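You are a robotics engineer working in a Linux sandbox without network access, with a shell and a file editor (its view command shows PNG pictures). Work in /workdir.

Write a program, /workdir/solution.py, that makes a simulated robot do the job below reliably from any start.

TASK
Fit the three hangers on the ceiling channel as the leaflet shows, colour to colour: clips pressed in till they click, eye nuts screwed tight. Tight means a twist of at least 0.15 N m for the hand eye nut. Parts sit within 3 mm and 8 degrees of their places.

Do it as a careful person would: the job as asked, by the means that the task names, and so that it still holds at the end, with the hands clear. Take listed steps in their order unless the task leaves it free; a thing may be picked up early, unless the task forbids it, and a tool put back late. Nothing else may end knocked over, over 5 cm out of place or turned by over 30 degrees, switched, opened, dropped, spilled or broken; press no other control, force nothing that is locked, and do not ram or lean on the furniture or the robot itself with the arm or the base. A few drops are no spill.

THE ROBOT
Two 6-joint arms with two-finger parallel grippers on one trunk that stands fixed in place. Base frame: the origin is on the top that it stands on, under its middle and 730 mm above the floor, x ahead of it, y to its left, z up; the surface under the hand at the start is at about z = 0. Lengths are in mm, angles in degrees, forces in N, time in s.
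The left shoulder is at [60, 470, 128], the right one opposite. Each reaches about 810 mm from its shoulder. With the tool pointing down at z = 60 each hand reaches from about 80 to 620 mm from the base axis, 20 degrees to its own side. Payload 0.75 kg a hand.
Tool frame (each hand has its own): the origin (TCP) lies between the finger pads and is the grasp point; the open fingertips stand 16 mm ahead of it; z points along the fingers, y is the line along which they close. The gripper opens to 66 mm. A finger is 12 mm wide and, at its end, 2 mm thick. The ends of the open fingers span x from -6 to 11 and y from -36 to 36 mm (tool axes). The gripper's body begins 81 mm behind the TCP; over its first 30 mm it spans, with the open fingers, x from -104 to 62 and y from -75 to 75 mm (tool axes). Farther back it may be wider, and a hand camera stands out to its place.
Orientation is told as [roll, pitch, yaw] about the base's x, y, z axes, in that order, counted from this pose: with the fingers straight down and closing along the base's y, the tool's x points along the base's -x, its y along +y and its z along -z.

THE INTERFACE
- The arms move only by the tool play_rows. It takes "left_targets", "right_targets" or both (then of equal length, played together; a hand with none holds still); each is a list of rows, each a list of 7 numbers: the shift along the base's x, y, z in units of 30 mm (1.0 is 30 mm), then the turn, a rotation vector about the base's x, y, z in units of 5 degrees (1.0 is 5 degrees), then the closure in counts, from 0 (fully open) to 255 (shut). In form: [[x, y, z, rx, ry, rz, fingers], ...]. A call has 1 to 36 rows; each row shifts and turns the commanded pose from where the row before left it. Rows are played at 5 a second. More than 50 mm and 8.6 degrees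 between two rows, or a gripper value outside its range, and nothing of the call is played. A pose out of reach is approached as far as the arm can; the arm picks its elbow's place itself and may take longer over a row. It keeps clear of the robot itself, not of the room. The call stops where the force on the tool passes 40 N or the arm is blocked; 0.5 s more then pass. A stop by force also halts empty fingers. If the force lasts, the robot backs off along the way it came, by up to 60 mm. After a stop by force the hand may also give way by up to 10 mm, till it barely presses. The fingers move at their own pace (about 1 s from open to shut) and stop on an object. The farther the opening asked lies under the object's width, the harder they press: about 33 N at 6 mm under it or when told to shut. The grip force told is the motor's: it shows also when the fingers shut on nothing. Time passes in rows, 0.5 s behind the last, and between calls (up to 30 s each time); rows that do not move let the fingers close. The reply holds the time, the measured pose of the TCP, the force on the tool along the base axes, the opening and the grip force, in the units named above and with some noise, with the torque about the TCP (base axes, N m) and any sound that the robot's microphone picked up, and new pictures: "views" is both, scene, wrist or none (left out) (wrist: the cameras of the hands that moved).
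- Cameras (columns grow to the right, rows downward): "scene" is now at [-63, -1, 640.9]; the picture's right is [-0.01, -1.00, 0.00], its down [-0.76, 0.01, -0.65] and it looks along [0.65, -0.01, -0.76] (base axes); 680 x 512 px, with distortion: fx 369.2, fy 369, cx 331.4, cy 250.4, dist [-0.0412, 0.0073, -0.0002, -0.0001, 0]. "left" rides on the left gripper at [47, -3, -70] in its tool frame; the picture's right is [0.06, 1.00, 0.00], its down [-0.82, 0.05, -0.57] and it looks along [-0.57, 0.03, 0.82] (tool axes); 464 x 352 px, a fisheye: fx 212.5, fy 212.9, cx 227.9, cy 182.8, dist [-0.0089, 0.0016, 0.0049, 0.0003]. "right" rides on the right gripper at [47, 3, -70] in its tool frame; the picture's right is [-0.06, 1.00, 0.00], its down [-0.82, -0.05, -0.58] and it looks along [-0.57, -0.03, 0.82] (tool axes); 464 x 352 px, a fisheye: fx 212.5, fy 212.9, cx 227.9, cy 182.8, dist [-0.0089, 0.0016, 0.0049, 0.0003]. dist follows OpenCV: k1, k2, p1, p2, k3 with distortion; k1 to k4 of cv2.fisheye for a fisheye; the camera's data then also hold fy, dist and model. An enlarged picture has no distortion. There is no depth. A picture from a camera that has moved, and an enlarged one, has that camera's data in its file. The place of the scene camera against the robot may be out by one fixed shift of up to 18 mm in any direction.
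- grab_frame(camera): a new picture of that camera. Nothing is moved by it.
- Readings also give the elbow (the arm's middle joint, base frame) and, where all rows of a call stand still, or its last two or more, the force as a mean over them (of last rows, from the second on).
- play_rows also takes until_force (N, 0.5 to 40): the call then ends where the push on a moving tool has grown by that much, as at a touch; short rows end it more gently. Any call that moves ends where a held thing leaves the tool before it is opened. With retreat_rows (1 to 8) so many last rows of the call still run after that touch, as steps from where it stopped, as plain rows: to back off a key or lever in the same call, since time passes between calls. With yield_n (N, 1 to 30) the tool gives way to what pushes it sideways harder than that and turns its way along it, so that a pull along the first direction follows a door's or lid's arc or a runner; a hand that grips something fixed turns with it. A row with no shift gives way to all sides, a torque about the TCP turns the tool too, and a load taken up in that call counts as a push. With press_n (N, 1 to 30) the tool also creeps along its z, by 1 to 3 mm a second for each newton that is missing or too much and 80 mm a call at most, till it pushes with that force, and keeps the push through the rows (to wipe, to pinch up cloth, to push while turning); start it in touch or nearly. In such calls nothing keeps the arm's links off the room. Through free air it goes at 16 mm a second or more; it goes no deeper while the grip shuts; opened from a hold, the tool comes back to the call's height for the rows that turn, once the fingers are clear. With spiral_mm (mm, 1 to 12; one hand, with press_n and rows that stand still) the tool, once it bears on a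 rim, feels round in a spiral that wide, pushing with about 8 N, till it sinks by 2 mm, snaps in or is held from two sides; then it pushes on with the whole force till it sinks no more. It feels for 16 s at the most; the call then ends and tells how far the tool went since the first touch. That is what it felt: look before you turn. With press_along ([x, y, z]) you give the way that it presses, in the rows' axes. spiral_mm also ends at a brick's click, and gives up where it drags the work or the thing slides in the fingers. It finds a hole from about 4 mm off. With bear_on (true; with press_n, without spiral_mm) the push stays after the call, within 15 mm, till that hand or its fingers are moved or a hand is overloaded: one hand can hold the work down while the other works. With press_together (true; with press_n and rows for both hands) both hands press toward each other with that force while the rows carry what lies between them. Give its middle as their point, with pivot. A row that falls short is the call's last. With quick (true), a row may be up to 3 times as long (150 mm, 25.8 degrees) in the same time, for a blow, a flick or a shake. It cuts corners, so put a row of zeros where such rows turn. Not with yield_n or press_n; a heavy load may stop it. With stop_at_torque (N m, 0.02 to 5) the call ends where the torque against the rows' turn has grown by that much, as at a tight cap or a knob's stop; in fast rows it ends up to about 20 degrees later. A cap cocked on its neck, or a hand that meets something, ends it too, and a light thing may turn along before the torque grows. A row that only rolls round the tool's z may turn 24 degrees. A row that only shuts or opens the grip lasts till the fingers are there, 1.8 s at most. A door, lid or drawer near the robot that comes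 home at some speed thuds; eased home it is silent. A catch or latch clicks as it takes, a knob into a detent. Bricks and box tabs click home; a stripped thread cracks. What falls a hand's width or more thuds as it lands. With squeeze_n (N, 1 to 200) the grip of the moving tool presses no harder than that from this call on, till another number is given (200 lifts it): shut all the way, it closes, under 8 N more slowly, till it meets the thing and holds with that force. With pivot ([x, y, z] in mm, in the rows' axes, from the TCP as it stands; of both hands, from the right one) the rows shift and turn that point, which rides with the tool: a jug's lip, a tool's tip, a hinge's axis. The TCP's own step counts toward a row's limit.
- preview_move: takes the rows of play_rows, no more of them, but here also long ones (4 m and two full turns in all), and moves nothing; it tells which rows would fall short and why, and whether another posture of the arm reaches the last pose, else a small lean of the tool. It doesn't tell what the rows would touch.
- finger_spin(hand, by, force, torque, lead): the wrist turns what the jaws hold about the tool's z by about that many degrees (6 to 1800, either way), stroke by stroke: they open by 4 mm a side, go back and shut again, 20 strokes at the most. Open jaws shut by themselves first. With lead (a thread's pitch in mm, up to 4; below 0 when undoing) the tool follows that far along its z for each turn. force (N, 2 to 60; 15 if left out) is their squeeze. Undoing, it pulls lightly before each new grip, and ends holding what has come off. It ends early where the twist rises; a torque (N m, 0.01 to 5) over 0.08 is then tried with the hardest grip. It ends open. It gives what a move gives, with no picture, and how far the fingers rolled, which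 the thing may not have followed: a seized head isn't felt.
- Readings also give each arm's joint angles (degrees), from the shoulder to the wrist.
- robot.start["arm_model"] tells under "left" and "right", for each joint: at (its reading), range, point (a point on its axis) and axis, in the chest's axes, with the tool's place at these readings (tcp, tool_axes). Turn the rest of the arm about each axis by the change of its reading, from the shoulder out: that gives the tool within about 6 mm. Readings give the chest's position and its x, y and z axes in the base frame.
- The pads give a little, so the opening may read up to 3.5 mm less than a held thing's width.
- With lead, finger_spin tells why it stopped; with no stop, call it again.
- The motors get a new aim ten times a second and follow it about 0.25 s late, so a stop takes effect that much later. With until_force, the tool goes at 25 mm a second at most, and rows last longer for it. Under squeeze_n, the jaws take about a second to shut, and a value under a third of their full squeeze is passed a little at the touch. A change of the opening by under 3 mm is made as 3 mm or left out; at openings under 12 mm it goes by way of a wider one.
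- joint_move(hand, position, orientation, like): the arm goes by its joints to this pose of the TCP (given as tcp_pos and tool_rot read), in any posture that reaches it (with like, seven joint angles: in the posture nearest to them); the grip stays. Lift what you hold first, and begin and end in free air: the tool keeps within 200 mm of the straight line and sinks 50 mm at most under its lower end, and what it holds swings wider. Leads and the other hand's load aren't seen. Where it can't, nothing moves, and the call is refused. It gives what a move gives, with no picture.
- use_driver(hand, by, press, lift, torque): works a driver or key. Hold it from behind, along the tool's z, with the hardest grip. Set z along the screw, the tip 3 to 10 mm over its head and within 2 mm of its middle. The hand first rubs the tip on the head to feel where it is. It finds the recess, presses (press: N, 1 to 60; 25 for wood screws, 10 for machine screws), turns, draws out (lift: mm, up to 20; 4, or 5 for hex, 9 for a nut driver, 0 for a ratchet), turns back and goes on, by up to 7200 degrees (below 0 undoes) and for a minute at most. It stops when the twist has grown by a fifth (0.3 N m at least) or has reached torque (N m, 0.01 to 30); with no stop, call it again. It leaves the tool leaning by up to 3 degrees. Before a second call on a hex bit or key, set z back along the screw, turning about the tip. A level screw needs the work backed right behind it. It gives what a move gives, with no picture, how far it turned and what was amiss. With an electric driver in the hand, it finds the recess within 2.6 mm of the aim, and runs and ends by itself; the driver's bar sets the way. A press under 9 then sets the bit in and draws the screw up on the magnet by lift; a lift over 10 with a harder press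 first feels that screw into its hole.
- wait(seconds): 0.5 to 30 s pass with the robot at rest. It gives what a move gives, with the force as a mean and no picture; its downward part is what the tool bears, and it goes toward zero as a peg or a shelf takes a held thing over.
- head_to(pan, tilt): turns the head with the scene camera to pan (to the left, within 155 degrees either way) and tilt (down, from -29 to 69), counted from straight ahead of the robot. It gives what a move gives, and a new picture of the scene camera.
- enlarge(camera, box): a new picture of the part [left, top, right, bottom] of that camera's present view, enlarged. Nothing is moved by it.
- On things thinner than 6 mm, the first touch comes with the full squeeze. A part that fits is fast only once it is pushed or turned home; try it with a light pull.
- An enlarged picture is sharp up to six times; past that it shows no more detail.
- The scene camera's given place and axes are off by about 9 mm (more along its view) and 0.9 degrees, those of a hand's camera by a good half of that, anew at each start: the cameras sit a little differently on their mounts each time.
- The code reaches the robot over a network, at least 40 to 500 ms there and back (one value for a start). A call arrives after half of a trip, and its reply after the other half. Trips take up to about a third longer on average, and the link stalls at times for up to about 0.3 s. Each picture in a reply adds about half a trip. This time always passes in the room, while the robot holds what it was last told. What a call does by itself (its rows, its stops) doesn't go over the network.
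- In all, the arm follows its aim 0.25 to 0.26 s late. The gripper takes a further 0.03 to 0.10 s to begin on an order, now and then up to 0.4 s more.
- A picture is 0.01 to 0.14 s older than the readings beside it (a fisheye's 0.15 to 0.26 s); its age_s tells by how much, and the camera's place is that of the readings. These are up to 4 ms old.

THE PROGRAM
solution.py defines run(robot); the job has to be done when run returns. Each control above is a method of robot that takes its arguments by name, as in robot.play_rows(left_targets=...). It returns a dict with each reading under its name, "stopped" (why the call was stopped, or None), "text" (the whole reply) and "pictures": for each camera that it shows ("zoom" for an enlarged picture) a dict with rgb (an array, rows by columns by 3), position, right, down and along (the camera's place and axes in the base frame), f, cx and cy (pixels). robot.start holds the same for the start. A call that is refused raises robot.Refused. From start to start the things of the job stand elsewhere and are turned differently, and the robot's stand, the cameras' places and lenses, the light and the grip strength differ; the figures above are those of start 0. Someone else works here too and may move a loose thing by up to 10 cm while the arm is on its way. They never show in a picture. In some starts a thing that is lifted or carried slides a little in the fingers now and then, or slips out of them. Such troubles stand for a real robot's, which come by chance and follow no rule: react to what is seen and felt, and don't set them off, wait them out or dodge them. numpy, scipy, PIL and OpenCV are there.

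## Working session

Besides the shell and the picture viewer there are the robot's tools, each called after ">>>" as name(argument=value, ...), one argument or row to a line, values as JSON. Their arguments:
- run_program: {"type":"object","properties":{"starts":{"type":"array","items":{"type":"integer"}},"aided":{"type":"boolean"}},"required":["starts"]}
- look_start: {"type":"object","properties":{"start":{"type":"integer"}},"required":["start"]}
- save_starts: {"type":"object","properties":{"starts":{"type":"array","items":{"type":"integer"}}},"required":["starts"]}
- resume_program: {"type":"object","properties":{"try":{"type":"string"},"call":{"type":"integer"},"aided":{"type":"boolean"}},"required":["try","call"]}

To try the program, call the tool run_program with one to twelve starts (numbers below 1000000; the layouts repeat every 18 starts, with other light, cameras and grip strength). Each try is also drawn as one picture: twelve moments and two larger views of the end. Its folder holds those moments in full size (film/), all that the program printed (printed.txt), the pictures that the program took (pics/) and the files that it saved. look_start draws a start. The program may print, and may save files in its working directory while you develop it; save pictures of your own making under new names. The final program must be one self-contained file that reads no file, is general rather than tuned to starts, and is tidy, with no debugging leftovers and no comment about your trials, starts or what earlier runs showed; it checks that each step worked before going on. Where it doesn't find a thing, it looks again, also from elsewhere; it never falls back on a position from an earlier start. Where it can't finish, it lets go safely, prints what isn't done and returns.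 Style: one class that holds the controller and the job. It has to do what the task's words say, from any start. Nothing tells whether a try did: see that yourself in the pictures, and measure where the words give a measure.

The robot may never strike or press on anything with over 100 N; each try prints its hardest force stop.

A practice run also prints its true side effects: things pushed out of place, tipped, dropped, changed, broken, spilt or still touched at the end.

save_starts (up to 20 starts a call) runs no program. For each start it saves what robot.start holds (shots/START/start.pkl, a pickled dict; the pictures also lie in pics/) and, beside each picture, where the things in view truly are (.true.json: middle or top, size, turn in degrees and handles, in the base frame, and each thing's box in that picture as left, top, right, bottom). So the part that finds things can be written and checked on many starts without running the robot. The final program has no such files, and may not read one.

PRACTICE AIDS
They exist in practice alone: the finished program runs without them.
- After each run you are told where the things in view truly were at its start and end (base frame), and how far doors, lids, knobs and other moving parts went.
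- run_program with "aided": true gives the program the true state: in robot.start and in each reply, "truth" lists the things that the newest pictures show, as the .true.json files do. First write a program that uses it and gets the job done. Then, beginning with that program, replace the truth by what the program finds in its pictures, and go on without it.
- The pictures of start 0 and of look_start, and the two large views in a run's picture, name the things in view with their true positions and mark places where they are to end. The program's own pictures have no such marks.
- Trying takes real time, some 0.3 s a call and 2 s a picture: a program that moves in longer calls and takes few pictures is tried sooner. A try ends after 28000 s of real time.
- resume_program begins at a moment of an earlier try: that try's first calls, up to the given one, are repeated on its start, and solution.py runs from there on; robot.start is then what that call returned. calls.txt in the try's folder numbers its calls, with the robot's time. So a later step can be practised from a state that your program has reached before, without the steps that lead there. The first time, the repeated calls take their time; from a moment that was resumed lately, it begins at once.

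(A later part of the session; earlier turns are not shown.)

```bash
cd /workdir; sed -n 1,470p src/e_robot.py
```

```text
# ---------------------------------------------------------------- the controller and the job

SLACK = np.array([0.31, 0.5, 0.43, 0.17, 0.12, 0.28])  # how far a moving joint trails its command
DROOP = np.array([0, 0.15, 0.14, 0.7, 0.6, 0])  # how far a joint hangs under its command, per N m of the arm's weight
COMPLIANCE = 0.21  # how far a joint gives way to a push, per N m
ROW_UNITS = np.array([30, 30, 30, 5, 5, 5])
SIDE = {"left": 1, "right": -1}
HOP = 12.0
FIRST_TURN, LAST_TURN = -160.0, 165.0  # where the last joint begins and ends screwing
TIGHT, VERY_TIGHT = 0.3, 0.5  # N m as read, of which the wrist's own friction is about 0.05
SQUEEZE = {"clip": 200, "damper": 9, "nut": 200}
STAND_OFF, HOVER = 45.0, 40.0  # how far from a part the hand looks at it, and how high a held part waits over its place
# Where the right hand looks at the texture to learn its errors: x, y, z, yaw, and lean about its own x and y.
LESSONS = ((250, -380, 210, 0, 0, 0), (290, -260, 190, 70, 20, 0), (230, -160, 180, 150, 0, 15),
           (250, -120, 170, 40, -20, -30), (210, -200, 170, -50, -25, 0), (290, -330, 160, -110, 0, -20),
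           (330, -300, 160, -10, 30, -35))

# Where the right hand looks for parts that the scene camera does not show: x, y and yaw.
LOOKOUTS = ((290, -420, 0), (270, -230, 20), (230, -100, 50), (300, -250, 130), (330, -400, -70), (200, -200, 170))


def eased(length, pace):
    """The distances after each row of a move that speeds up to pace and slows down again."""
    count = 1
    while True:
        rows = np.arange(count)
        speeds = np.minimum(pace, np.minimum(0.2 * (rows + 1), 0.04 * (count - rows) ** 1.6))
        if speeds.sum() >= length:
            return np.cumsum(speeds) * length / speeds.sum()
        count += 1


def look_out(kind, goal, grip):
    """The place for a held part from which the hand's camera sees both the part and its goal."""
    return shifted(goal, (ENTRY[kind] + 22) * EZ - 30 * (goal @ inverse(grip))[:3, 0])


def holding(hand, joints):
    """The command that holds the joints at these angles."""
    return joints - DROOP * gravity_torques(hand, joints)


class Setback(Exception):
    """A step did not work out."""


class HangerFitter:
    def __init__(self, robot):
        self.robot, self.reading, self.heard = robot, robot.start, ""
        self.arms = {}
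        for hand in HANDS:
            arm = self.arms[hand] = Record(closure=0, errors=np.zeros(21), sightings=[], held=None)
            self.take_reading(hand)
            self.guess_command(hand)
            arm.lens = make_view(robot.start["pictures"][hand])
            arm.mount = inverse(forward(hand, arm.joints)) @ arm.lens.told
        self.scene = make_view(robot.start["pictures"]["scene"])
        self.board = self.chart = None
        self.parts, self.seats, self.cloth, self.working = [], {}, [], None
        self.trying, self.shunned = [], []
        self.floor = [obstacle(TABLE, room=0.4)]
        self.fixtures = [obstacle(CHEST), obstacle(MAST, pose(position=(-60, 0, 0)))] + [
            obstacle(ARM_FOOT, pose(position=SHOULDER[hand] * [1, 1, 0])) for hand in HANDS]

    # ------------------------------------------------------------ readings and moves

    def call(self, name, **arguments):
        try:
            reply = getattr(self.robot, name)(**arguments)
        except self.robot.Refused as refusal:
            raise Setback(f"{name} was refused: {refusal}") from None
        self.heard += reply.get("heard") or ""
        if "right_tcp_pos" in reply:
            self.reading = reply
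            for hand in HANDS:
                self.take_reading(hand)
        return reply

    def told_tool(self, hand):
        rotation = Rotation.from_euler("xyz", self.reading[hand + "_tool_rot"], degrees=True).as_matrix()
        return pose(rotation @ DOWN, self.reading[hand + "_tcp_pos"])

    def take_reading(self, hand):
        """Updates the joints, which the tool's pose tells more finely than their own readings."""
        coarse = np.delete(self.reading[hand + "_joint angles"], 2) * ([-1, 1, 1, -1, 1, -1] if hand == "left" else 1)
        fine = backward(hand, self.told_tool(hand))
        self.arms[hand].joints = fine if fine is not None and np.abs(fine - coarse).max() < 1.5 else coarse

    def guess_command(self, hand):
        """At the start and after a stop the commanded pose is known only roughly."""
        arm = self.arms[hand]
        arm.command, arm.aim, arm.lead, arm.anchored = self.told_tool(hand), arm.joints, 0, False

    def anchor(self, hand):
        """Commands a pose just over the tool's, from which the rows can be counted exactly."""
        arm, command = self.arms[hand], shifted(self.told_tool(hand), 6 * EZ)
        self.guess_command(hand)
        try:
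            reply = self.call("joint_move", hand=hand, position=command[:3, 3].tolist(),
                              orientation=self.reading[hand + "_tool_rot"], like=self.reading[hand + "_joint angles"])
        except Setback:
            return
        self.guess_command(hand)
        if not reply["stopped"]:
            arm.command, arm.anchored = command, True

    def tool(self, hand):
        return true_tool(hand, self.arms[hand].errors, self.arms[hand].joints)

    def opening(self, hand):
        return self.reading[hand + "_grip_width"]

    def send(self, hand, aims, **options):
        """Plays commanded joint angles as rows, in the steps that the robot resolves, and gives the last reply."""
        arm = self.arms[hand]
        for first in range(0, len(aims), 36):
            rows, command = [], arm.command
            for aim in aims[first:first + 36]:
                step = gap(command, forward(hand, aim))
                step = np.r_[step[:3].round(1), step[3:].round(2)]
                rows.append((step / ROW_UNITS).tolist() + [arm.closure])
                command = nudged(command, step)
            reply = self.call("play_rows", **{hand + "_targets": rows}, **options)
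            arm.command, arm.aim, arm.lead = command, aim, 0
            if reply["stopped"]:
                self.guess_command(hand)
                self.log("STOPPED", reply["stopped"], reply[hand + "_force"], reply[hand + "_moment"])
                if arm.held and "left the tool" in reply["stopped"]:
                    self.lose(hand)
                if "stop_at_torque" not in options:
                    raise Setback(reply["stopped"])
                break
        return reply

    def follow(self, hand, path, pace=0.8):
        """Eases through joint angles, making up for each joint's droop and for its slack in the way that it goes."""
        arm = self.arms[hand]
        if np.abs(holding(hand, arm.joints) - arm.aim).max() > 2.5:
            self.send(hand, np.linspace(arm.aim, holding(hand, arm.joints), 9)[1:])
        path = np.vstack([arm.joints, path])
        dense, leads = [path[0]], [np.zeros(6)]
        for a, b in zip(path, path[1:]):
            count = int(np.abs(b - a).max() / 4) + 1
            dense += [a + (b - a) * (i + 1) / count for i in range(count)]
            share = np.clip((b - a) / 0.06, -1, 1)
            leads += [SLACK * share + leads[-1] * (1 - np.abs(share)) * 0.5] * count
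        poses = [forward(hand, q) for q in dense]
        steps = np.array([gap(a, b) for a, b in zip(poses, poses[1:])])
        sizes = np.max([norm(steps[:, :3]) / 40, norm(steps[:, 3:]) / 6.5, np.abs(np.diff(dense, axis=0)).max(1) / 12], 0)
        lengths = np.r_[0, np.cumsum(sizes + 1e-6)]
        times = eased(lengths[-1], pace)
        wanted = np.array([np.interp(times, lengths, column) for column in np.transpose(dense)]).T
        aims = [holding(hand, q) + leads[i] for q, i in zip(wanted, np.searchsorted(lengths, times - 1e-9))]
        self.send(hand, aims + aims[-1:])
        arm.lead = leads[-1]
        if norm(gap(self.told_tool(hand), poses[-1])[:3]) > 20:
            arm.anchored = False
            raise Setback("the arm does not get where it is sent")

    def slopes(self, hand, tip):
        """How a frame that rides on the tool moves for a degree of each joint."""
        arm, at = self.arms[hand], self.tool(hand) @ tip
        return np.array([gap(at, true_tool(hand, arm.errors, arm.joints + 0.1 * e) @ tip) * 10 for e in np.eye(6)]).T

    def remedy(self, hand, tip, step):
        """The change of the joints that makes a small step; the first joint is too coarse for that."""
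        weights = np.array([1, 1, 1, 0.6, 0.6, 0.6])
        return np.r_[0, np.linalg.lstsq(self.slopes(hand, tip)[:, 1:] * weights[:, None], step * weights, rcond=None)[0]]

    def hop(self, hand, joints, tip):
        """Rises a little and comes down to joint angles with the joints sliding, so that friction acts alike each time."""
        slopes, rise = self.slopes(hand, tip) * np.c_[[1, 1, 1, 1.5, 1.5, 1.5]], np.array([0.0, -1, -1, 0, 0, 0])
        level = np.delete(slopes, 2, 0)
        rise[3:5] = -np.linalg.lstsq(level[:, 3:5], level @ rise, rcond=None)[0]
        rise *= HOP / (slopes @ rise)[2]
        sweep = np.where(np.abs(rise) < 0.6, [0, 0, 0, 0.6, 0.6, 0] * np.where(rise < 0, -1, 1), 0)
        lead = SLACK * np.sign(rise + sweep)
        left = joints - self.arms[hand].joints
        end = holding(hand, joints) + np.where(lead, 0, SLACK * np.sign(left) * (np.abs(left) > 0.15))
        top = end + rise + sweep + lead
        down = [end - lead + share * rise + max(2 * share - 1, 0) * sweep for share in np.linspace(5 / 6, 0, 6)]
        self.send(hand, [(self.arms[hand].aim + top) / 2, top, top] + down + down[-1:])
        self.arms[hand].lead = -lead

    def settle(self, hand, goal, tip=np.eye(4), within=1.0, height=1.2, tries=5):
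        """Hops till a frame that rides on the tool lands within so many mm of a pose; gives the joint angles to ask for."""
        arm, joints = self.arms[hand], self.joints_at(hand, goal @ inverse(tip))
        for count in range(tries):
            if abs(joints[0] - arm.joints[0]) < 0.3:
                joints = joints + self.remedy(hand, tip, self.slopes(hand, tip)[:, 0] * (joints[0] - arm.joints[0]))
                joints[0] = arm.joints[0]
            self.hop(hand, joints, tip)
            error, bearing = gap(self.tool(hand) @ tip, goal), self.reading[hand + "_force"][2]
            self.log("  hop", error, self.reading[hand + "_force"])
            if bearing > 4.5 and error[2] < 0.3:
                goal, error[2] = shifted(goal, (0.3 - error[2]) * EZ), 0.15 * bearing
            joints = joints + self.remedy(hand, tip, error) / (1 + 0.4 * min(count, 2))
            joints[0] = arm.joints[0]
            if norm(error[:2]) < within and abs(error[2]) < height:
                break
        return joints

    def joints_at(self, hand, tool):
        joints = joints_for(hand, self.arms[hand].errors, tool)
        if joints is None:
            raise Setback("a place is out of reach")
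        return joints

    def line(self, hand, goal, pace=0.4):
        """Moves the tool straight to a true pose."""
        start = self.tool(hand)
        step = gap(start, goal)
        count = int(max(norm(step[:3]) / 15, norm(step[3:]) / 6)) + 1
        path = [self.joints_at(hand, nudged(start, step * (i + 1) / count)) for i in range(count)]
        self.follow(hand, path, pace)

    def grip(self, hand, opening, **options):
        arm = self.arms[hand]
        if np.any(arm.lead):
            self.send(hand, [arm.aim - arm.lead])
        arm.closure = int(round(255 * (1 - np.clip(opening / FULL_OPENING, 0, 1))))
        for _ in range(4):
            reply = self.send(hand, [arm.aim] * 2, **options)
            if opening or reply[hand + "_grasp_force"] > 4:
                break

    # ------------------------------------------------------------ planning

    def things(self, but=None):
        loose = [obstacle(SHAPES[part.kind], part.place) for part in self.parts if part is not but]
        return self.cloth + self.fixtures + loose

    def moving_points(self, hand, joints):
        """The points of an arm and of what it holds, and the room that they need."""
        arm = self.arms[hand]
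        points, needs = arm_points(hand, joints + arm.errors[3:9], self.opening(hand))
        points = points + arm.errors[:3]
        if arm.held:
            load = carry(true_tool(hand, arm.errors, joints) @ arm.held.grip, corners_of(SHAPES[arm.held.kind]))
            points, needs = np.vstack([points, load]), np.r_[needs, np.zeros(len(load))]
        return points, needs

    def travel(self, hand, goal):
        """Moves the tool to a pose on the lowest way that keeps well clear of everything."""
        arm = self.arms[hand]
        if not arm.anchored:
            self.anchor(hand)
        start, end = arm.joints, self.joints_at(hand, goal)
        things = self.floor + self.things(but=arm.held)
        far = norm(gap(self.tool(hand), goal)[:3]) > 90 or np.abs(end - start).max() > 60

        def between(a, b, spacing):
            return np.linspace(a, b, int(np.abs(b - a) @ [1, 1, 1, 0.4, 0.4, 0.25] / spacing) + 2)

        def room(*path):
            return min(clearance(things, *self.moving_points(hand, q))
                       for a, b in zip(path, path[1:]) for q in between(a, b, 2.5))

        middle = between(start, end, 10)
        lows = np.array([self.moving_points(hand, q)[0][:, 2].min() for q in middle])
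        ends, ways = [min(room(q, q), 20) - 2 for q in (start, end)], []
        for height, pull in ((0, 0), (68, 0), (92, 0), (125, 20), (170, 60), (230, 100), (280, 180))[far * (2 - bool(arm.held)):]:
            lifts = np.maximum(np.linspace(lows[0], lows[-1], len(lows)), height) - lows
            path = [raised(hand, q, lift, pull) for q, lift in zip(middle, lifts)]
            spare = min(room(start, path[0]) - ends[0], room(path[-1], end) - ends[1], room(*path) - (18 if far else min(ends)))
            ways.append((spare, path + [end]))
            if spare >= 0:
                break
        spare, path = max(ways, key=lambda way: way[0])
        self.log("  travel", hand, len(ways), round(spare, 1), np.round(ends, 1), end)
        if spare < -14:
            raise Setback("there is no free way")
        self.follow(hand, path)

    def ranked(self, choices, things, keep=0.004, sink=0.0, worst=np.inf):
        """The choices of hand, hold and place that leave the hand room to come and go, the best first.

        Keep is the cost of each degree that the joints have to move, and no choice costs more than worst without it."""
        waiting, good = [], []
        for choice in choices:
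            arm = self.arms[choice.hand]
            choice.tool = choice.place @ choice.hold.tool
            choice.joints = joints_for(choice.hand, arm.errors, choice.tool)
            if joint_margin(choice.joints) > 1:
                choice.cost += choice.hold.cost + 0.15 * max(20 - joint_margin(choice.joints), 0)
                choice.cost += 1.5 * sum(failed.hand == choice.hand and np.abs(failed.joints - choice.joints).max() < 10
                                         for failed in self.shunned)
                choice.effort = keep * np.abs(choice.joints - arm.joints).sum()
                waiting += [choice] * bool(choice.cost < worst)

        def total(each):
            return each.cost + each.effort

        waiting.sort(key=total, reverse=True)
        while waiting or good:
            good.sort(key=total, reverse=True)
            if good and (not waiting or total(good[-1]) <= total(waiting[-1])):
                yield good.pop()
                continue
            choice = waiting.pop()
            room = self.room_for(choice, things, sink)
            choice.cost += 0.8 * max(5 - room, 0)
            if room > -1.5 and choice.cost < worst:
                good.append(choice)

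    def room_for(self, choice, things, sink):
        hand, errors, least = choice.hand, self.arms[choice.hand].errors, np.inf
        for tool in [backed(choice.tool, d) for d in (0, 12, 27, STAND_OFF)] + [shifted(choice.tool, HOVER * EZ)]:
            joints = joints_for(hand, errors, tool)
            if joint_margin(joints) < 1 or np.abs(joints - choice.joints).max() > 45:
                return -np.inf
            points, needs = arm_points(hand, joints + errors[3:9], choice.hold.opening)
            points = points + (tool - forward(hand, joints + errors[3:9]))[:3, 3]
            if least < -1.5 or clearance(self.floor, points - sink * EZ, needs, 1) < 0:
                return -np.inf
            least = min(least, clearance(things, points, needs, 6))
        return least

    def fitted(self, colour):
        return [part for kind in SHAPES for part in self.parts if (part.kind, part.on) == (kind, colour)]

    def target(self, kind, colour):
        """Where a part is to end on the hanger of a colour."""
        below = self.fitted(colour)
        return (below[0].place if below else self.seats[colour]) @ pose(position=STACK[kind] * EZ)

    def reaches_down(self, hand, point):
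        tool = pointing_down(point, heading(point - SHOULDER[hand]))
        return joint_margin(joints_for(hand, self.arms[hand].errors, tool)) > 6

    def free_spots(self, part, things, origin, target, hands):
        """Flat, free spots near the way from origin to target where one of the hands reaches, each with its cost."""
        up, spots = (GRIP_HEIGHT[part.kind] + STAND_OFF) * EZ, []
        for spot in carry(self.board, grid(np.arange(-238, 110, 28), np.arange(-385, 386, 35), 0)).reshape(-1, 3):
            spot[2] = ground(self.board, spot)
            room, way = clearance(things, spot[None] + 12 * EZ, most=55), norm(spot - origin)
            reach = min((norm(spot - SHOULDER[h]) for h in hands if self.reaches_down(h, spot + up)), default=None)
            if reach and abs(beyond_board(self.board, spot)) > 32 and room > 34 and way > 40:
                cramp = 0.1 * (55 - room) + 0.05 * (120 - clearance(things, spot[None] + 130 * EZ, most=120))
                spots.append(((way + norm(spot - target)) / 150 + max(reach - 500, 0) / 60 + cramp, spot))
        return sorted(spots, key=lambda each: each[0])[:24]

    def goals(self, kind, colour, hand, grasp):
        """The ways in which a part may be turned on its hanger when a hand holds it so."""
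        target, errors = self.target(kind, colour), self.arms[hand].errors
        joints = joints_for(hand, errors, target @ grasp.tool)
        if joints is None:
            return []
        yaws = {"clip": (0, 180), "damper": range(0, 360, 30), "nut": (joints[5] - FIRST_TURN,)}[kind]
        goals = [target @ pose(turn(EZ, yaw)) for yaw in yaws]
        looks = [joints_for(hand, errors, look_out(kind, goal, inverse(grasp.tool)) @ grasp.tool) for goal in goals]
        return [(0.1 * max(20 - joint_margin(q), 0), goal) for goal, q in zip(goals, looks) if joint_margin(q) > 3]

    def plan_among(self, things, part, colour, keep, worst, stage_count=3):
        """How to take a part, and where to: to its hanger, or else stood up on a free spot, or else laid on one."""
        sink = np.clip(clearance(self.floor, carry(part.place, corners_of(SHAPES[part.kind]))) + 0.4, -4, 2)

        def stages():
            yield fitting_holds(part), None
            target = self.target(part.kind, colour)[:3, 3]
            hands = [h for h in HANDS if self.reaches_down(h, target + (GRIP_HEIGHT[part.kind] + STAND_OFF) * EZ)]
            spots, holds = self.free_spots(part, things, centre_of(part), target, hands), moving_holds(part)
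            for rotation, usable in ((np.eye(3), list(filter(stands_up, holds))), (part.place[:3, :3], holds)):
                yield usable, places_on(part.kind, rotation, spots)

        for stage, (holds, places) in enumerate(islice(stages(), stage_count)):
            picks = [Record(hand=hand, hold=grasp, place=part.place, cost=0) for hand in HANDS for grasp in holds]
            for pick in islice(self.ranked(picks, things, keep, sink, worst), 12 if stage else 40):
                drops = [Record(hand=pick.hand, hold=pick.hold, place=place, cost=cost)
                         for cost, place in (places if stage else self.goals(part.kind, colour, pick.hand, pick.hold))]
                for drop in islice(self.ranked(drops, things), 30):
                    if stage < 2 or self.plan_among(things, Record(kind=part.kind, place=drop.place), colour, 0, worst, 2):
                        self.log("plan", part.kind, colour, "stage", stage, pick.hand, "%.1f %.1f" % (pick.cost, drop.cost), pick.joints.round(), drop.joints.round(), drop.place[:3, 3].round(), "w", pick.hold.width)
                        self.trying = [pick, drop]
                        return Record(hand=pick.hand, hold=pick.hold, tool=pick.tool, goal=drop.place, final=not stage)
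        return None

    def plan(self, part, colour, under_way=False):
        """A plan with an easy grasp if there is one, else with any, and at the last with one that may brush the cloth."""
        things, keep = self.things(but=part), 0.1 if under_way else 0.004
        return (self.plan_among(things, part, colour, keep, 8.5 if under_way else 6.5)
                or self.plan_among(things, part, colour, keep, np.inf)
                or self.plan_among(things[len(self.cloth):], part, colour, keep, np.inf))

    # ------------------------------------------------------------ looking

    def enlarge(self, camera, box):
        return make_view(self.call("enlarge", camera=camera, box=[int(x) for x in box])["pictures"]["zoom"])

    def scene_tiles(self, region, zoom):
        """Enlarged pictures of the scene camera that together show the points of a region."""
        pixels = np.clip(project(self.scene, region), 0, self.scene.size)
        size, low, high = self.scene.size / zoom, pixels.min(0), pixels.max(0)
        counts = np.maximum(np.ceil((high - low - size) / (0.88 * size)), 0).astype(int) + 1
        corners = [np.linspace(a, b - s, n) if n > 1 else [(a + b - s) / 2]
                   for a, b, s, n in zip(low, high, size, counts)]
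        views = []
        for corner in grid(*corners, 0).reshape(-1, 3)[:, :2]:
            corner = np.clip(corner, 0, self.scene.size - size)
            if (np.abs(pixels - corner - size / 2) <= size / 2).all(1).any():
                views.append(self.enlarge("scene", np.r_[corner, corner + size]))
                views[-1].pose = self.scene.pose
        return views

    def scene_views(self, board):
        region = carry(board, grid(np.linspace(-280, 215, 9), np.linspace(-500, 540, 15), 0)).reshape(-1, 3)
        return self.scene_tiles(region, 1000 / self.scene.focal[0])

    def survey(self):
        """Finds the board and the marks, corrects the scene camera by the board and maps the texture on and round it."""
        for pan, tilt in ((-8, 56), (10, 50), (-28, 50), (-8, 66)):
            self.scene = make_view(self.call("head_to", pan=pan, tilt=tilt)["pictures"]["scene"])
            board, clearness = find_board([self.scene])
            views = self.scene_views(board) if clearness > 0.3 else None
            if views and camera_from_board(views, board) > 0.8:
                self.seats = find_seats(views, board)
                if len(self.seats) == len(COLOURS):
                    break
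        else:
            raise Setback("the channel with its three marks is not to be seen")
        self.log("survey", pan, tilt, [carry(inverse(board), x[:3, 3])[1].round() for x in self.seats.values()])
        self.scene.pose, self.board, self.chart = views[0].pose, board, make_map(views, board)
        self.floor.append(obstacle(BOARD, board, 0.4))
        self.fixtures += [obstacle(CHANNEL, board), obstacle(PEGS, board, 1.5),
                          obstacle(LEAFLET, find_leaflet(self.scene, board), 4)]

    def screens(self, parts):
        """The known things that are not to be taken for a loose part in a picture."""
        feet = [([rod(105, 0, 150)], pose(position=SHOULDER[hand] * [1, 1, 0]), None) for hand in HANDS]
        marks = [(SEAT[:1], seat, colour) for colour, seat in self.seats.items()]
        return [(CHANNEL, self.board, None)] + feet + marks + [(SHAPES[p.kind], p.place, p.colour) for p in parts]

    def missing(self, parts):
        wanted = [(kind, None if kind == "nut" else colour) for kind in SHAPES for colour in COLOURS]
        for part in parts:
            wanted.remove((part.kind, part.colour))
        return wanted

    def scan(self, views):
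        """Finds the loose parts and the cloth anew. A part that does not show is taken to be hidden where it was."""
        before, fitted = self.parts, [part for part in self.parts if part.on]
        self.parts = fitted + find_parts(views, self.board, self.missing(fitted), self.screens(fitted))
        for part in before:
            if (part.kind, part.colour) in self.missing(self.parts) and all(
                    norm(centre_of(part) - centre_of(other)) > 25 for other in self.parts):
                self.parts.append(part)
        self.cloth = [obstacle(shape, self.board, 0) for shape in find_cloth(views, self.board)]
        self.log("scan", *["%s %s %s %d %.2f%s;" % (p.kind, p.colour, centre_of(p).round()[:2], tilt_of(p.place), p.fit, " OLD" * any(p is q for q in before)) for p in self.parts if not p.on])

    def search(self):
        """Looks for missing parts from elsewhere, with the hands' cameras."""
        for hand, (x, y, yaw) in product(HANDS, LOOKOUTS):
            if not self.missing(self.parts):
                break
            self.use(hand)
            self.grip(hand, FULL_OPENING)
            self.travel(hand, pointing_down((x, -SIDE[hand] * y, 215), -SIDE[hand] * yaw))
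            self.sight(hand)
            width = self.arms[hand].lens.size[0]
            views = [self.hand_view(hand, (left, 0, left + 240, 240)) for left in (width / 2 - 200, width / 2 - 40)]
            self.parts += find_parts(views, self.board, self.missing(self.parts), self.screens(self.parts))
            self.log("search", hand, x, y, self.missing(self.parts), view=views[0])

    def camera(self, hand):
        arm = self.arms[hand]
        return self.tool(hand) @ true_mount(arm.mount, arm.errors)

    def hand_view(self, hand, box=None):
```

```bash
cd /workdir; sed -n 471,940p src/e_robot.py
```

```text
        if box is None:
            view = make_view(self.call("grab_frame", camera=hand)["pictures"][hand])
        else:
            view = self.enlarge(hand, box)
        view.pose = self.camera(hand)
        view.hidden = finger_mask(view, self.tool(hand), self.opening(hand))
        return view

    def sight(self, hand):
        """Finds the hand camera's true pose from the texture, and learns the arm's errors from it."""
        arm, view = self.arms[hand], self.hand_view(hand)
        expected = view.pose
        spread = locate_camera(self.chart, view, lost=len(arm.sightings) < 4)
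        if spread is not None:
            weight = np.linalg.cholesky(np.linalg.inv(spread + SIGHTING_NOISE)).T
            arm.sightings.append(Record(joints=arm.joints, torques=gravity_torques(hand, arm.joints),
                                        camera=view.pose, weight=weight))
            arm.errors = fit_errors(hand, arm.mount, arm.sightings, arm.errors)
            self.log("sight", hand, gap(expected, view.pose), gap(self.camera(hand), view.pose))
        view.pose = self.camera(hand)
        return spread is not None

    def close_view(self, hand, points, margin=8.0):
        """An enlarged picture of the hand camera that shows points and so many mm round them."""
        lens = self.arms[hand].lens
        lens.pose = self.camera(hand)
        pixels = project(lens, points)
        low, high = pixels.min(0), pixels.max(0)
        half = (high - low).max() / 2 + margin * lens.focal[0] / norm(points - lens.pose[:3, 3]).min()
        half = np.clip(half, 40, 130)
        middle = np.clip((low + high) / 2, half, lens.size - half)
        return self.hand_view(hand, np.r_[middle - half, middle + half])

    def forget(self, part):
        self.parts = [other for other in self.parts if other is not part]

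    def lose(self, hand):
        arm = self.arms[hand]
        part, arm.held = arm.held, None
        self.forget(part)
        raise Setback(f"the {part.kind} has slipped out of the fingers")

    def inspect(self, hand, part):
        """Finds a part's place anew from near by."""
        self.sight(hand)
        view = self.close_view(hand, carry(part.place, corners_of(SHAPES[part.kind])), 18)
        others = self.screens([other for other in self.parts if other is not part])
        found = best_part([view] + part.views, close_up([view], centre_of(part)), part.kind, part.colour, self.board, others, part.place)
        self.log("inspect", part.kind, centre_of(found) - centre_of(part), "tilt %.1f fit %.2f edges %.2f" % (tilt_of(found.place), found.fit, found.edges), view=view, shapes=[(SHAPES[part.kind], found.place)])
        if found.fit < 0.36:
            self.forget(part)
            raise Setback(f"the {part.kind} is no longer where it was seen")
        part.place = found.place

    def measure_grip(self, hand):
        """Finds how the held part sits between the fingers."""
        part, tool = self.arms[hand].held, self.tool(hand)
        shape = SHAPES[part.kind]
        view = self.close_view(hand, carry(tool @ part.grip, corners_of(shape)), 10)
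        view.pose = inverse(tool) @ view.pose
        grip, share = find_grip(shape, part.colour, part.grip, view)
        self.log("grip", part.kind, gap(part.grip, grip), "%.2f" % share, view=view, shapes=[(shape, grip)], prior=part.grip, kind=part.kind, colour=part.colour)
        if share < 0.45:
            raise Setback(f"the {part.kind} does not show between the fingers as it should")
        part.grip = grip

    def measure_hanger(self, hand, colour, count):
        """The place of a hanger with so many parts, or of its seat if there are none; None if it does not show so."""
        shape, place = (hanger_shape(count), self.fitted(colour)[0].place) if count else (SEAT, self.seats[colour])
        view = self.close_view(hand, carry(place, corners_of(shape if count else shape[:1])), 8 if count else 16)
        held = [(SHAPES[part.kind], self.tool(hand) @ part.grip) for part in [self.arms[hand].held] if part]
        spread = np.array([3, 3, 1 if count else 0.15, 0.2, 0.2, 1])
        found, share = fit_edges(shape, place, [view], spread, (3, 2, 1.2, 0.8, 0.5), held)
        self.log("hanger", count, gap(place, found), round(share, 2), view=view, shapes=[(shape, found)], count=count, prior=place, held=held)
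        return found if share > 0.45 else None

    # ------------------------------------------------------------ handling

    def park(self, hand):
        self.travel(hand, pointing_down((270, 540 * SIDE[hand], 280)))

    def learn(self, hand):
        """Looks at the texture from several poses, which tells where the hand truly is."""
        mirror = np.array([1, -SIDE[hand], 1])
        for x, y, z, yaw, roll, pitch in LESSONS:
            yaw, roll = yaw * mirror[1], roll * mirror[1]
            self.travel(hand, pose(turn(EZ, yaw) @ turn((roll, pitch, 0)) @ DOWN, mirror * (x, y, z)))
            self.sight(hand)
        if len(self.arms[hand].sightings) < 4:
            raise Setback(f"the {hand} hand's camera does not find its place")

    def use(self, hand):
        """Makes a hand the working one, with the other out of its way."""
        if self.working != hand:
            if self.working:
                self.park(self.working)
            self.working = hand
            if len(self.arms[hand].sightings) < 4:
                self.learn(hand)

    def approach(self, part, colour, plan):
        """Brings a hand before a part, and gives the plan that still holds when it has looked from there."""
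        for _ in range(4):
            if plan is None:
                raise Setback(f"a {part.kind} lies where no hand can take it")
            hand, ready = plan.hand, backed(plan.tool, STAND_OFF)
            self.use(hand)
            self.grip(hand, plan.hold.opening)
            self.travel(hand, ready)
            self.inspect(hand, part)
            plan = self.plan(part, colour, under_way=True)
            if plan and plan.hand == hand:
                step = gap(ready, backed(plan.tool, STAND_OFF))
                if norm(step[:3]) < 14 and norm(step[3:]) < 14:
                    return plan
        raise Setback(f"the {part.kind} does not show in one place")

    def close_on(self, hand, part, tool, grasp):
        """Closes the fingers on a part from the tool's pose before it."""
        self.grip(hand, grasp.opening)
        self.line(hand, backed(tool, 30))
        self.line(hand, backed(tool, 5), 0.3)
        self.settle(hand, tool)
        self.grip(hand, 0, squeeze_n=SQUEEZE[part.kind])
        self.log("closed", self.opening(hand), self.reading[hand + "_grasp_force"], gap(self.tool(hand), tool))
        part.hold, part.grip = grasp, inverse(grasp.tool)
        part.grip[[0, 2], 3] += carry(inverse(self.tool(hand)), tool[:3, 3])[[0, 2]]
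        if not self.holds(hand, part):
            self.release(hand, part)
            raise Setback(f"the fingers did not close on the {part.kind} as they should")

    def holds(self, hand, part):
        return -4.5 < self.opening(hand) - part.hold.width < 2.5

    def pick(self, part, plan):
        self.close_on(plan.hand, part, plan.tool, plan.hold)
        self.arms[plan.hand].held = part
        self.line(plan.hand, shifted(self.tool(plan.hand), HOVER * EZ))
        self.check_hold(plan.hand)

    def check_hold(self, hand):
        part = self.arms[hand].held
        if self.opening(hand) < 2.5:
            self.lose(hand)
        if not self.holds(hand, part):
            raise Setback(f"the {part.kind} has slipped in the fingers")

    def bring(self, hand, place):
        """Carries the held part to a place in the air, and measures how it is held there."""
        part = self.arms[hand].held
        self.travel(hand, place @ inverse(part.grip))
        self.check_hold(hand)
        self.sight(hand)
        self.measure_grip(hand)

    def height_over(self, hand, goal):
        return (self.tool(hand) @ self.arms[hand].held.grip)[2, 3] - goal[2, 3]

    def press(self, hand, force):
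        """Strains the joints so that the tool bears straight down with about that force."""
        arm = self.arms[hand]
        links, change = link_poses(hand, arm.joints), (self.reading[hand + "_force"] - force * EZ) * [0.5, 0.5, 1]
        torques = [np.cross(links[-1][:3, 3] - link[:3, 3], change) @ link[:3, :3] @ axis / 1000
                   for link, axis in zip(links, AXES)]
        reply = self.send(hand, np.linspace(arm.aim, arm.aim + COMPLIANCE * np.array(torques), 3)[1:])
        self.log("  press", force, self.tool(hand)[:3, 3], reply[hand + "_force"], reply.get("heard") or "")

    def meets(self, hand, force, within):
        """Whether the tool, pushed down with a light force, is held within so many mm."""
        start = self.tool(hand)[2, 3]
        for count in range(8):
            before = self.tool(hand)[2, 3]
            self.press(hand, force)
            height, borne = self.tool(hand)[2, 3], self.reading[hand + "_force"][2] / force
            if abs(height - start) > within:
                break
            if abs(height - before) < 0.6 and borne > 0.7:
                return True
            if abs(height - start) < 3 and borne < 0.4 and count > 2:
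                self.arms[hand].anchored = False
                raise Setback("the arm does not go down")
        return False

    def spin(self, hand, to, rate, **options):
        """Turns the tool about its own z, till the last joint reads so many degrees."""
        aim = self.arms[hand].aim
        angles = np.linspace(aim[5], to, int(abs(to - aim[5]) / rate) + 2)[1:]
        return self.send(hand, [np.r_[aim[:5], angle] for angle in angles], **options)

    def release(self, hand, part):
        self.arms[hand].held = None
        self.grip(hand, part.hold.opening)
        self.line(hand, backed(self.tool(hand), STAND_OFF), 0.3)

    def set_down(self, hand, place, above=3.0):
        """Lowers the held part from over a place till it bears on the ground, and lets go."""
        part = self.arms[hand].held
        self.line(hand, shifted(place, above * EZ) @ inverse(part.grip), 0.3)
        if not any(self.meets(hand, 5, above + 10) for _ in range(3)):
            raise Setback(f"the {part.kind} does not come to bear on the ground")
        self.press(hand, 0)
        part.place, part.views = self.tool(hand) @ part.grip, []
        self.log("set down", gap(place, part.place))
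        self.release(hand, part)

    def put_away(self, hand):
        """Sets the held part down, upright if it can be, on a free spot near by. Its grip need not be known well."""
        part = self.arms[hand].held
        at, things = self.tool(hand) @ part.grip, self.things(but=part)
        grasp = Record(tool=inverse(part.grip), opening=part.hold.opening, cost=0)
        spots = self.free_spots(part, things, at[:3, 3], at[:3, 3], [hand])
        for rotation in (np.eye(3), at[:3, :3])[not stands_up(grasp):]:
            drops = [Record(hand=hand, hold=grasp, place=place, cost=cost) for cost, place in places_on(part.kind, rotation, spots)]
            for drop in islice(self.ranked(drops, things, 0.03), 1):
                self.trying = [drop]
                self.travel(hand, shifted(drop.tool, HOVER * EZ))
                return self.set_down(hand, drop.place, 18)
        raise Setback(f"there is no free spot for the {part.kind}")

    # ------------------------------------------------------------ fitting

    def aim(self, hand, goal, colour):
        """Measures the held part and its hanger from beside it, and brings it over its place; gives that place."""
        part, below = self.arms[hand].held, self.fitted(colour)
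        self.bring(hand, look_out(part.kind, goal, part.grip))
        axis = part.grip[:3, 2]
        off_axis = norm(np.cross(part.grip[:3, 3] + GRIP_HEIGHT[part.kind] * axis, axis))
        if angle_between(axis, -EZ) > (4 if part.kind == "nut" else 8) or off_axis > (3 if part.kind == "nut" else 6):
            raise Setback(f"the {part.kind} sits askew in the fingers")
        found = self.measure_hanger(hand, colour, len(below))
        if found is None:
            raise Setback(f"the {colour} hanger does not look as it should")
        goal = found @ inverse(below[0].place if below else self.seats[colour]) @ goal
        self.line(hand, shifted(goal, (ENTRY[part.kind] + HOP) * EZ) @ inverse(part.grip))
        return goal

    def entries(self, hand, goal, colour):
        """Sets the held part on its hanger again and again, feeling round; gives its place whenever it goes in."""
        part = self.arms[hand].held
        entry = ENTRY[part.kind]
        for radius in (1.0, 2.0):
            place = self.aim(hand, goal, colour)
            joints = self.settle(hand, shifted(place, (entry + 4) * EZ), part.grip, 0.8, 2, 4)
            for offset in np.vstack([np.zeros((2, 3)), radius * circle(4) @ goal[:3, :3].T]):
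                self.hop(hand, joints + self.remedy(hand, part.grip, np.r_[offset - 6 * EZ, 0, 0, 0]), part.grip)
                miss = gap(self.tool(hand) @ part.grip, shifted(place, offset))
                self.log("  attempt", offset, miss, self.reading[hand + "_force"])
                joints = joints + 0.4 * self.remedy(hand, part.grip, miss * [1, 1, 0, 0, 0, 0])
                self.meets(hand, 5, self.height_over(hand, place) - entry + 5)
                self.log("  height", round(self.height_over(hand, place) - entry, 1))
                if self.height_over(hand, place) < entry - 2.7:
                    yield shifted(place, offset)
                    self.line(hand, shifted(place, (entry + 4) * EZ) @ inverse(part.grip), 0.2)
                    self.line(hand, shifted(place, (entry + 6) * EZ) @ inverse(part.grip))
                else:
                    self.press(hand, 0)
            self.line(hand, shifted(self.tool(hand), 20 * EZ))
        raise Setback(f"the {part.kind} does not go on")

    def fit_clip(self, hand, goal, colour):
        """Presses the held clip into the channel till it clicks, and then a little harder."""
        part, self.heard = self.arms[hand].held, ""
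        for place in self.entries(hand, goal, colour):
            self.line(hand, shifted(place, 2 * EZ) @ inverse(part.grip), 0.2)
            self.log("down", gap(place, self.tool(hand) @ part.grip))
            for force in (8, 14, 18, 22, 25, 28, 31, 33):
                self.press(hand, force)
                if "snap" in self.heard or "click" in self.heard:
                    part.on, part.place = colour, shifted(place, self.height_over(hand, place) * EZ)
                    self.log("clicked", force, gap(place, self.tool(hand) @ part.grip))
                    self.press(hand, min(force + 3, 33))
                    self.press(hand, 0)
                    return self.release(hand, part)
            self.press(hand, 0)

    def fit_damper(self, hand, goal, colour):
        """Slides the held damper down the stud into the clip's cup."""
        part = self.arms[hand].held
        place = next(self.entries(hand, goal, colour))
        for height in (22, 15, 8, 1):
            self.line(hand, shifted(place, height * EZ) @ inverse(part.grip), 0.2)
            self.log("down", gap(place, self.tool(hand) @ part.grip), self.reading[hand + "_force"])
            if self.reading[hand + "_force"][2] > 9:
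                break
        self.meets(hand, 5, 8)
        self.press(hand, 0)
        part.place = place
        self.release(hand, part)
        for pushes_left in (2, 1, 0):
            if self.measure_hanger(hand, colour, 2) is not None:
                part.on = colour
                return
            if pushes_left:
                self.push_damper(hand, place @ part.hold.tool)
        self.forget(part)
        raise Setback("the damper is not in its cup")

    def push_damper(self, hand, tool):
        """Pushes a damper down with the fingertips, one on each side of the stud."""
        self.line(hand, backed(tool, 62))
        self.grip(hand, 14)
        for height in range(54, 11, -6):
            self.line(hand, backed(tool, height), 0.2)
            if self.reading[hand + "_force"][2] > 12:
                break
        self.line(hand, backed(tool, 62))
        self.grip(hand, 50)

    def fit_nut(self, hand, goal, colour):
        """Sets the held nut on the stud and screws it tight. It is not pulled at, which would lift the channel."""
        part = self.arms[hand].held
        part.place = next(self.entries(hand, goal, colour))
        part.on, part.tight, self.arms[hand].held = colour, False, None
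        self.tighten(hand, part)

    def tighten(self, hand, part):
        """Screws the nut between the fingers on by half turns, and then in short steps till it is tight."""
        arm, bears, width, twist = self.arms[hand], False, self.opening(hand), 0.0
        for _ in range(50):
            if arm.joints[5] > LAST_TURN - 8:
                self.press(hand, 0)
                self.grip(hand, 46)
                self.spin(hand, arm.joints[5] - 180, 20)
                over = pointing_down(part.place[:3, 3] + 68 * EZ, heading(-self.tool(hand)[:3, 0]))
                self.settle(hand, over, within=1.5, height=2, tries=3)
                self.grip(hand, 0)
                if not self.holds(hand, part):
                    break
                self.press(hand, 3)
            if bears:
                self.spin(hand, arm.aim[5] + 6, 3)
            stopped = not bears and self.spin(hand, LAST_TURN, 12, stop_at_torque=0.15)["stopped"]
            before, twist, prised = twist, self.reading[hand + "_moment"][2], self.opening(hand) - width
            part.place = pose(turn(EZ, heading(self.tool(hand)[:3, 0])), part.place[:3, 3])
            self.log("twist", round(arm.joints[5]), twist, self.opening(hand), gap(part.place, self.tool(hand))[:3], self.reading[hand + "_force"])
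            if bears and twist > TIGHT and (prised > 2.2 or before > TIGHT and (prised > 1.3 or twist > VERY_TIGHT)):
                part.tight = True
                self.log("tight", hand=hand)
                self.spin(hand, arm.aim[5] - 3, 3)
                break
            bears = bears or bool(stopped) or twist > 0.14
        self.press(hand, 0)
        self.release(hand, part)
        self.measure_nut(hand, part)
        if not part.tight:
            raise Setback("the nut is not tight yet")

    def measure_nut(self, hand, part):
        """Whether a nut stands on its stud; finds anew how it is turned."""
        view = self.close_view(hand, carry(part.place, corners_of(SHAPES["nut"])), 10)
        spread, reaches = np.array([2, 2, 2, 0.5, 0.5, 5]), (3, 2, 1.2, 0.8, 0.5)
        fits = [fit_edges(SHAPES["nut"], part.place @ pose(turn(EZ, yaw)), [view], spread, reaches) for yaw in range(-75, 91, 15)]
        found, share = max(fits, key=lambda fit: fit[1])
        self.log("nut", gap(part.place, found), round(share, 2), np.round([f[1] for f in fits], 2), view=view, shapes=[(SHAPES["nut"], found)], prior=part.place)
        part.place = pose(turn(EZ, heading(found[:3, 0])), part.place[:3, 3])
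        return share > 0.36

    def retighten(self, part):
        """Looks at a nut that was put on its stud, takes hold of it again and screws it tight."""
        for has_looked in (False, True):
            picks = [Record(hand=hand, hold=grasp, place=part.place, cost=0) for hand in HANDS for grasp in fitting_holds(part)]
            pick = next(self.ranked(picks, self.things(but=part)), None)
            if pick is None:
                raise Setback("no hand reaches the nut")
            self.use(pick.hand)
            self.grip(pick.hand, pick.hold.opening)
            self.travel(pick.hand, backed(pick.tool, STAND_OFF))
            self.sight(pick.hand)
            if not has_looked and not self.measure_nut(pick.hand, part):
                self.forget(part)
                raise Setback("the nut is not on its stud")
        self.close_on(pick.hand, part, pick.tool, pick.hold)
        self.tighten(pick.hand, part)

    # ------------------------------------------------------------ the job

    def note(self, step, setback):
        """Tells of a setback, and makes the poses that led to it less likely to be chosen again."""
        print(f"{step}: {setback}")
        self.shunned, self.trying = self.shunned + self.trying, []

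    def is_done(self, kind, colour):
        return any(part.kind == kind and (kind != "nut" or part.tight) for part in self.fitted(colour))

    def choose(self, kind, colour):
        """A loose part for the hanger of a colour, and a plan for it."""
        def loose():
            return [part for part in self.parts if part.kind == kind and part.colour in (colour, None) and not part.on]

        if not loose():
            self.search()
        for part in sorted(loose(), key=lambda p: (tilt_of(p.place) > 45, norm(centre_of(p) - self.seats[colour][:3, 3]))):
            plan = self.plan(part, colour)
            if plan:
                return part, plan
        raise Setback(f"no {kind} is to be seen where a hand can take it")

    def fit(self, kind, colour):
        """Fits one part, first standing it up or moving it where it can be taken from above."""
        if len(self.fitted(colour)) == len(SHAPES):
            return self.retighten(self.fitted(colour)[-1])
        for _ in range(5):
            part, plan = self.choose(kind, colour)
            plan = self.approach(part, colour, plan)
            self.pick(part, plan)
            if plan.final:
                fitting = {"clip": self.fit_clip, "damper": self.fit_damper, "nut": self.fit_nut}[kind]
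                return fitting(plan.hand, plan.goal, colour)
            self.bring(plan.hand, shifted(plan.goal, HOVER * EZ))
            self.set_down(plan.hand, plan.goal)
        raise Setback(f"the {kind} does not come to stand where it can be taken")

    def withdraw(self):
        """Lets go safely of what the working hand holds, and takes the hand out of the way."""
        hand = self.working
        for _ in range(3 * bool(hand)):
            arm = self.arms[hand]
            part = arm.held
            try:
                if part and not part.on:
                    self.follow(hand, [raised(hand, arm.joints, HOVER, 0)], 0.3)
                    if self.opening(hand) < 2.5:
                        self.lose(hand)
                    self.put_away(hand)
                elif part or self.reading[hand + "_grasp_force"] > 3 and self.opening(hand) > 2.5:
                    arm.held = None
                    self.grip(hand, self.opening(hand) + 20)
                if self.tool(hand)[2, 3] < 170:
                    self.follow(hand, [raised(hand, arm.joints, HOVER, 0)], 0.3)
                return self.park(hand)
            except Setback as setback:
                self.note("drawing back", setback)
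                self.anchor(hand)

    def look_again(self):
        self.withdraw()
        self.scan(self.scene_views(self.board))

    def fit_all(self, kind):
        """Fits a kind of part on every hanger, coming back to those that gave trouble."""
        for colour in COLOURS * 6:
            if not self.is_done(kind, colour):
                try:
                    self.fit(kind, colour)
                    self.log("DONE", kind, colour)
                except Setback as setback:
                    self.note(f"{colour} {kind}", setback)
                    self.log("SETBACK", kind, colour, setback)
                    self.look_again()
        if not all(self.is_done(kind, colour) for colour in COLOURS):
            raise Setback(f"not every {kind} could be fitted")

    def run(self):
        try:
            for hand in HANDS:
                self.park(hand)
            self.survey()
            for kind in SHAPES:
                self.look_again()
                self.fit_all(kind)
        except Setback as setback:
            print(f"stopping: {setback}")
        self.withdraw()
        left = [f"{colour} {kind}" for kind in SHAPES for colour in COLOURS if not self.is_done(kind, colour)]
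        print("not done: " + ", ".join(left) if left else "all three hangers are fitted and their nuts are tight")

    def log(self, *a, **k):
        pass
```

```bash
cd /workdir; cat work/dev.py work/devsol.py work/lg.sh work/t_survey.py work/ed.py work/build.py; ls runs | tail -40
```

```text
import sys,os; sys.path.insert(0,'/workdir/work')
from fitdims import *
class Dev(HangerFitter):
    ncall=0; npic=0; out=open('log.txt','a')
    def call(self,name,**a):
        self.ncall+=1
        t=time.time()
        try: return super().call(name,**a)
        finally: w=self.wall.setdefault(name,[0,0]); w[0]+=1; w[1]+=time.time()-t
    wall={}; t0=time.time()
    def run(self):
        super().run(); self.log('WALL %.0f cpu %.0f rss %d'%(time.time()-self.t0,time.process_time(),__import__('resource').getrusage(0).ru_maxrss/1024),{k:(n,round(t)) for k,(n,t) in self.wall.items()})
    def log(self,*a,view=None,shapes=(),**more):
        tag='@%.0f'%(time.time()-self.t0) if a[0] in('DONE','scan') else ''
        if view is not None:
            self.npic+=1; im=view.rgb.copy()
            for sh,pl in shapes: overlay(sh,pl,view,im)
            tag='o%03d'%self.npic; cv2.imwrite(tag+'.jpg',im[...,::-1])
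            pickle.dump((pack(view),shapes,more),open(tag+'.pkl','wb'))
        print('%4d %6.1f'%(self.ncall,self.reading['t']),' '.join(str(x) for x in a).replace('np.float64',''),tag,flush=True,file=self.out)
    def save(self,name):
        d={k:v for k,v in vars(self).items() if k not in('robot','reading')}
        pickle.dump(d,open(f'ck_{name}.pkl','wb')); print('CHECKPOINT',name,self.ncall)
    @classmethod
    def restore(cls,robot,path):
        s=cls.__new__(cls); vars(s).update(pickle.load(open('/workdir/runs/'+path,'rb'))); s.robot=robot; s.reading=robot.start
        return s
def bare(robot):
    s=Dev.__new__(Dev); s.robot=robot; s.reading=robot.start; s.heard=''; s.arms={}; s.parts=[]
    for h in HANDS:
        s.arms[h]=Record(closure=255 if robot.start[h+'_grasp_force']>3 else 0,errors=np.zeros(21),sightings=[],held=None); s.take_reading(h); s.guess_command(h)
    return s
import sys; sys.path.insert(0,'/workdir/work')
from dev import *
def run(robot):
    Dev(robot).run()
#!/bin/bash
# usage: lg.sh RUN [extra exclude]
grep -v "travel\|sight\| press \| hop ${2:+\|$2}" /workdir/runs/$1*/log.txt | sed 's/  */ /g;s/\[ /[/g' | cut -c1-${W:-170}
import sys; sys.path.insert(0,'/workdir/work'); from fitdims import *
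def setup(s,run='034'):
    d,v=pickle.load(open(f'/workdir/runs/{run}_start{s}/survey.pkl','rb')); f=HangerFitter.__new__(HangerFitter)
    st=pickle.load(open(f'/workdir/shots/{s}/start.pkl','rb')); r=Record(start=st); f=HangerFitter(r); fx=f.fixtures
    for k in ('board','seats','floor','scene'): setattr(f,k,d[k])
    f.fixtures=fx+d['fixtures'][-3:]
    views=[unpack(x) for x in v]
    for x in views: x.pose=f.scene.told
    camera_from_board(views,f.board); f.scene.pose=views[0].pose; f.seats=find_seats(views,f.board); return f,views
    return f,[unpack(x) for x in v]
if __name__=='__main__':
  ims=[]
  for s in map(int,sys.argv[2:]):
    f,views=setup(s); t0=time.time(); f.scan(views); print('== start',s,'%.1f'%(time.time()-t0))
    T=[t for t in json.load(open(sorted(glob.glob(f'/workdir/shots/{s}/pics/*scene*.true.json'))[0]))['things'] if t['name'].split()[-1] in SHAPES]
    B=pose(position=(347.5,-43 if s in(11,15) else -93,0))
    for p in f.parts:
        c=carry(B@inverse(f.board),centre_of(p)); t=min(T,key=lambda t:norm(c-t['centre']))
        d=beyond_board(B,np.array(t['centre']))
        if d>-12 or norm(c-t['centre'])>4:
            print('  ',p.kind,'d=%d'%d,'err',(c-t['centre']).round(1),'tilt %d/%d fit %.2f'%(tilt_of(p.place),t['tilt'],p.fit))
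            v=p.views[0]; im=overlay(SHAPES[p.kind],p.place,v); x,y=project(v,centre_of(p)).astype(int); im=cv2.copyMakeBorder(im,90,90,90,90,0)[y:y+180,x:x+180]
            im=cv2.resize(im,(300,300)); cv2.putText(im,str(s),(4,16),0,.55,(255,0,0),2); ims.append(im)
    if sys.argv[1]=='plan':
      lines=[]; f.log=lambda *a: lines.append(a)
      for k in SHAPES:
        for c in COLOURS:
            p=min([p for p in f.parts if p.kind==k and p.colour in (c,None) and not p.on],key=lambda p:-beyond_board(f.board,centre_of(p)))
            t0=time.time(); out=[]
            for i in range(4):
                pl=f.plan(p,c)
                if pl is None: out.append('FAIL'); p.place=f.target(k,c); p.on=c; break
                a=lines[-1]; out.append(f"{a[4]}{a[5][0]}[{a[6]}]w{pl.hold.width}({a[9][0]:.0f},{a[9][1]:.0f})"); p.place=pl.goal
                if pl.final: p.on=c; break
            if k!='damper' or 'FAIL' in out: print('     ',k,c,' '.join(out),'%.1fs'%(time.time()-t0))
  while len(ims)%5: ims.append(0*ims[0])
  cv2.imwrite('/workdir/work/a.png',np.vstack([np.hstack(ims[i:i+5]) for i in range(0,len(ims),5)])[...,::-1])
B,P,R,E,S,G='src/b_board.py','src/d_parts.py','src/d_room.py','src/e_robot.py','src/c_shapes.py','src/a_geom.py'
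def sub(path,a,b):
    s=open(path).read(); assert s.count(a)==1,(path,a,s.count(a)); open(path,'w').write(s.replace(a,b))
def between(path,a,b,new):
    s=open(path).read(); i=s.index(a); j=s.index(b,i+1); open(path,'w').write(s[:i]+new+s[j:])
import glob,re,subprocess,sys
src=''.join(open(f).read() for f in sorted(glob.glob('/workdir/src/*.py')))
src=src[:src.index('\n    def log(self')]
src=''.join(l for l in src.splitlines(True) if not l.lstrip().startswith('self.log(') and '#DEV' not in l)
src=src.rstrip('\n')+'\n\n\ndef run(robot):\n    HangerFitter(robot).run()\n'
open(sys.argv[1] if len(sys.argv)>1 else '/workdir/solution.py','w').write(src)
compile(src,'solution.py','exec'); print(len(src.splitlines()),'lines; longest',max(map(len,src.splitlines())))
023_start0
024_start0
024_start1
025_start1
025_start2
026_start1
027_start1
028_start1
028_start2
029_start3
029_start4
029_start5
029_start6
030_start4
031_start4
032_start10
032_start11
032_start12
032_start2
032_start5
032_start7
032_start8
032_start9
033_start10
034_start12
034_start13
034_start14
034_start15
034_start16
034_start4
034_start6
034_start9
035_start0
035_start10
035_start12
035_start13
035_start14
035_start15
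035_start16
035_start17
```

```bash
cd /workdir; for s in 0 13; do echo "=== $s"; W=230 bash work/lg.sh 035_start$s/ "twist\|attempt\|height\|down\|hanger\|grip\|closed" | tail -42; done
```

```text
=== 0
=== 13grep: /workdir/runs/035_start0/*/log.txt: No such file or directory
grep: /workdir/runs/035_start13/*/log.txt: No such file or directory
```

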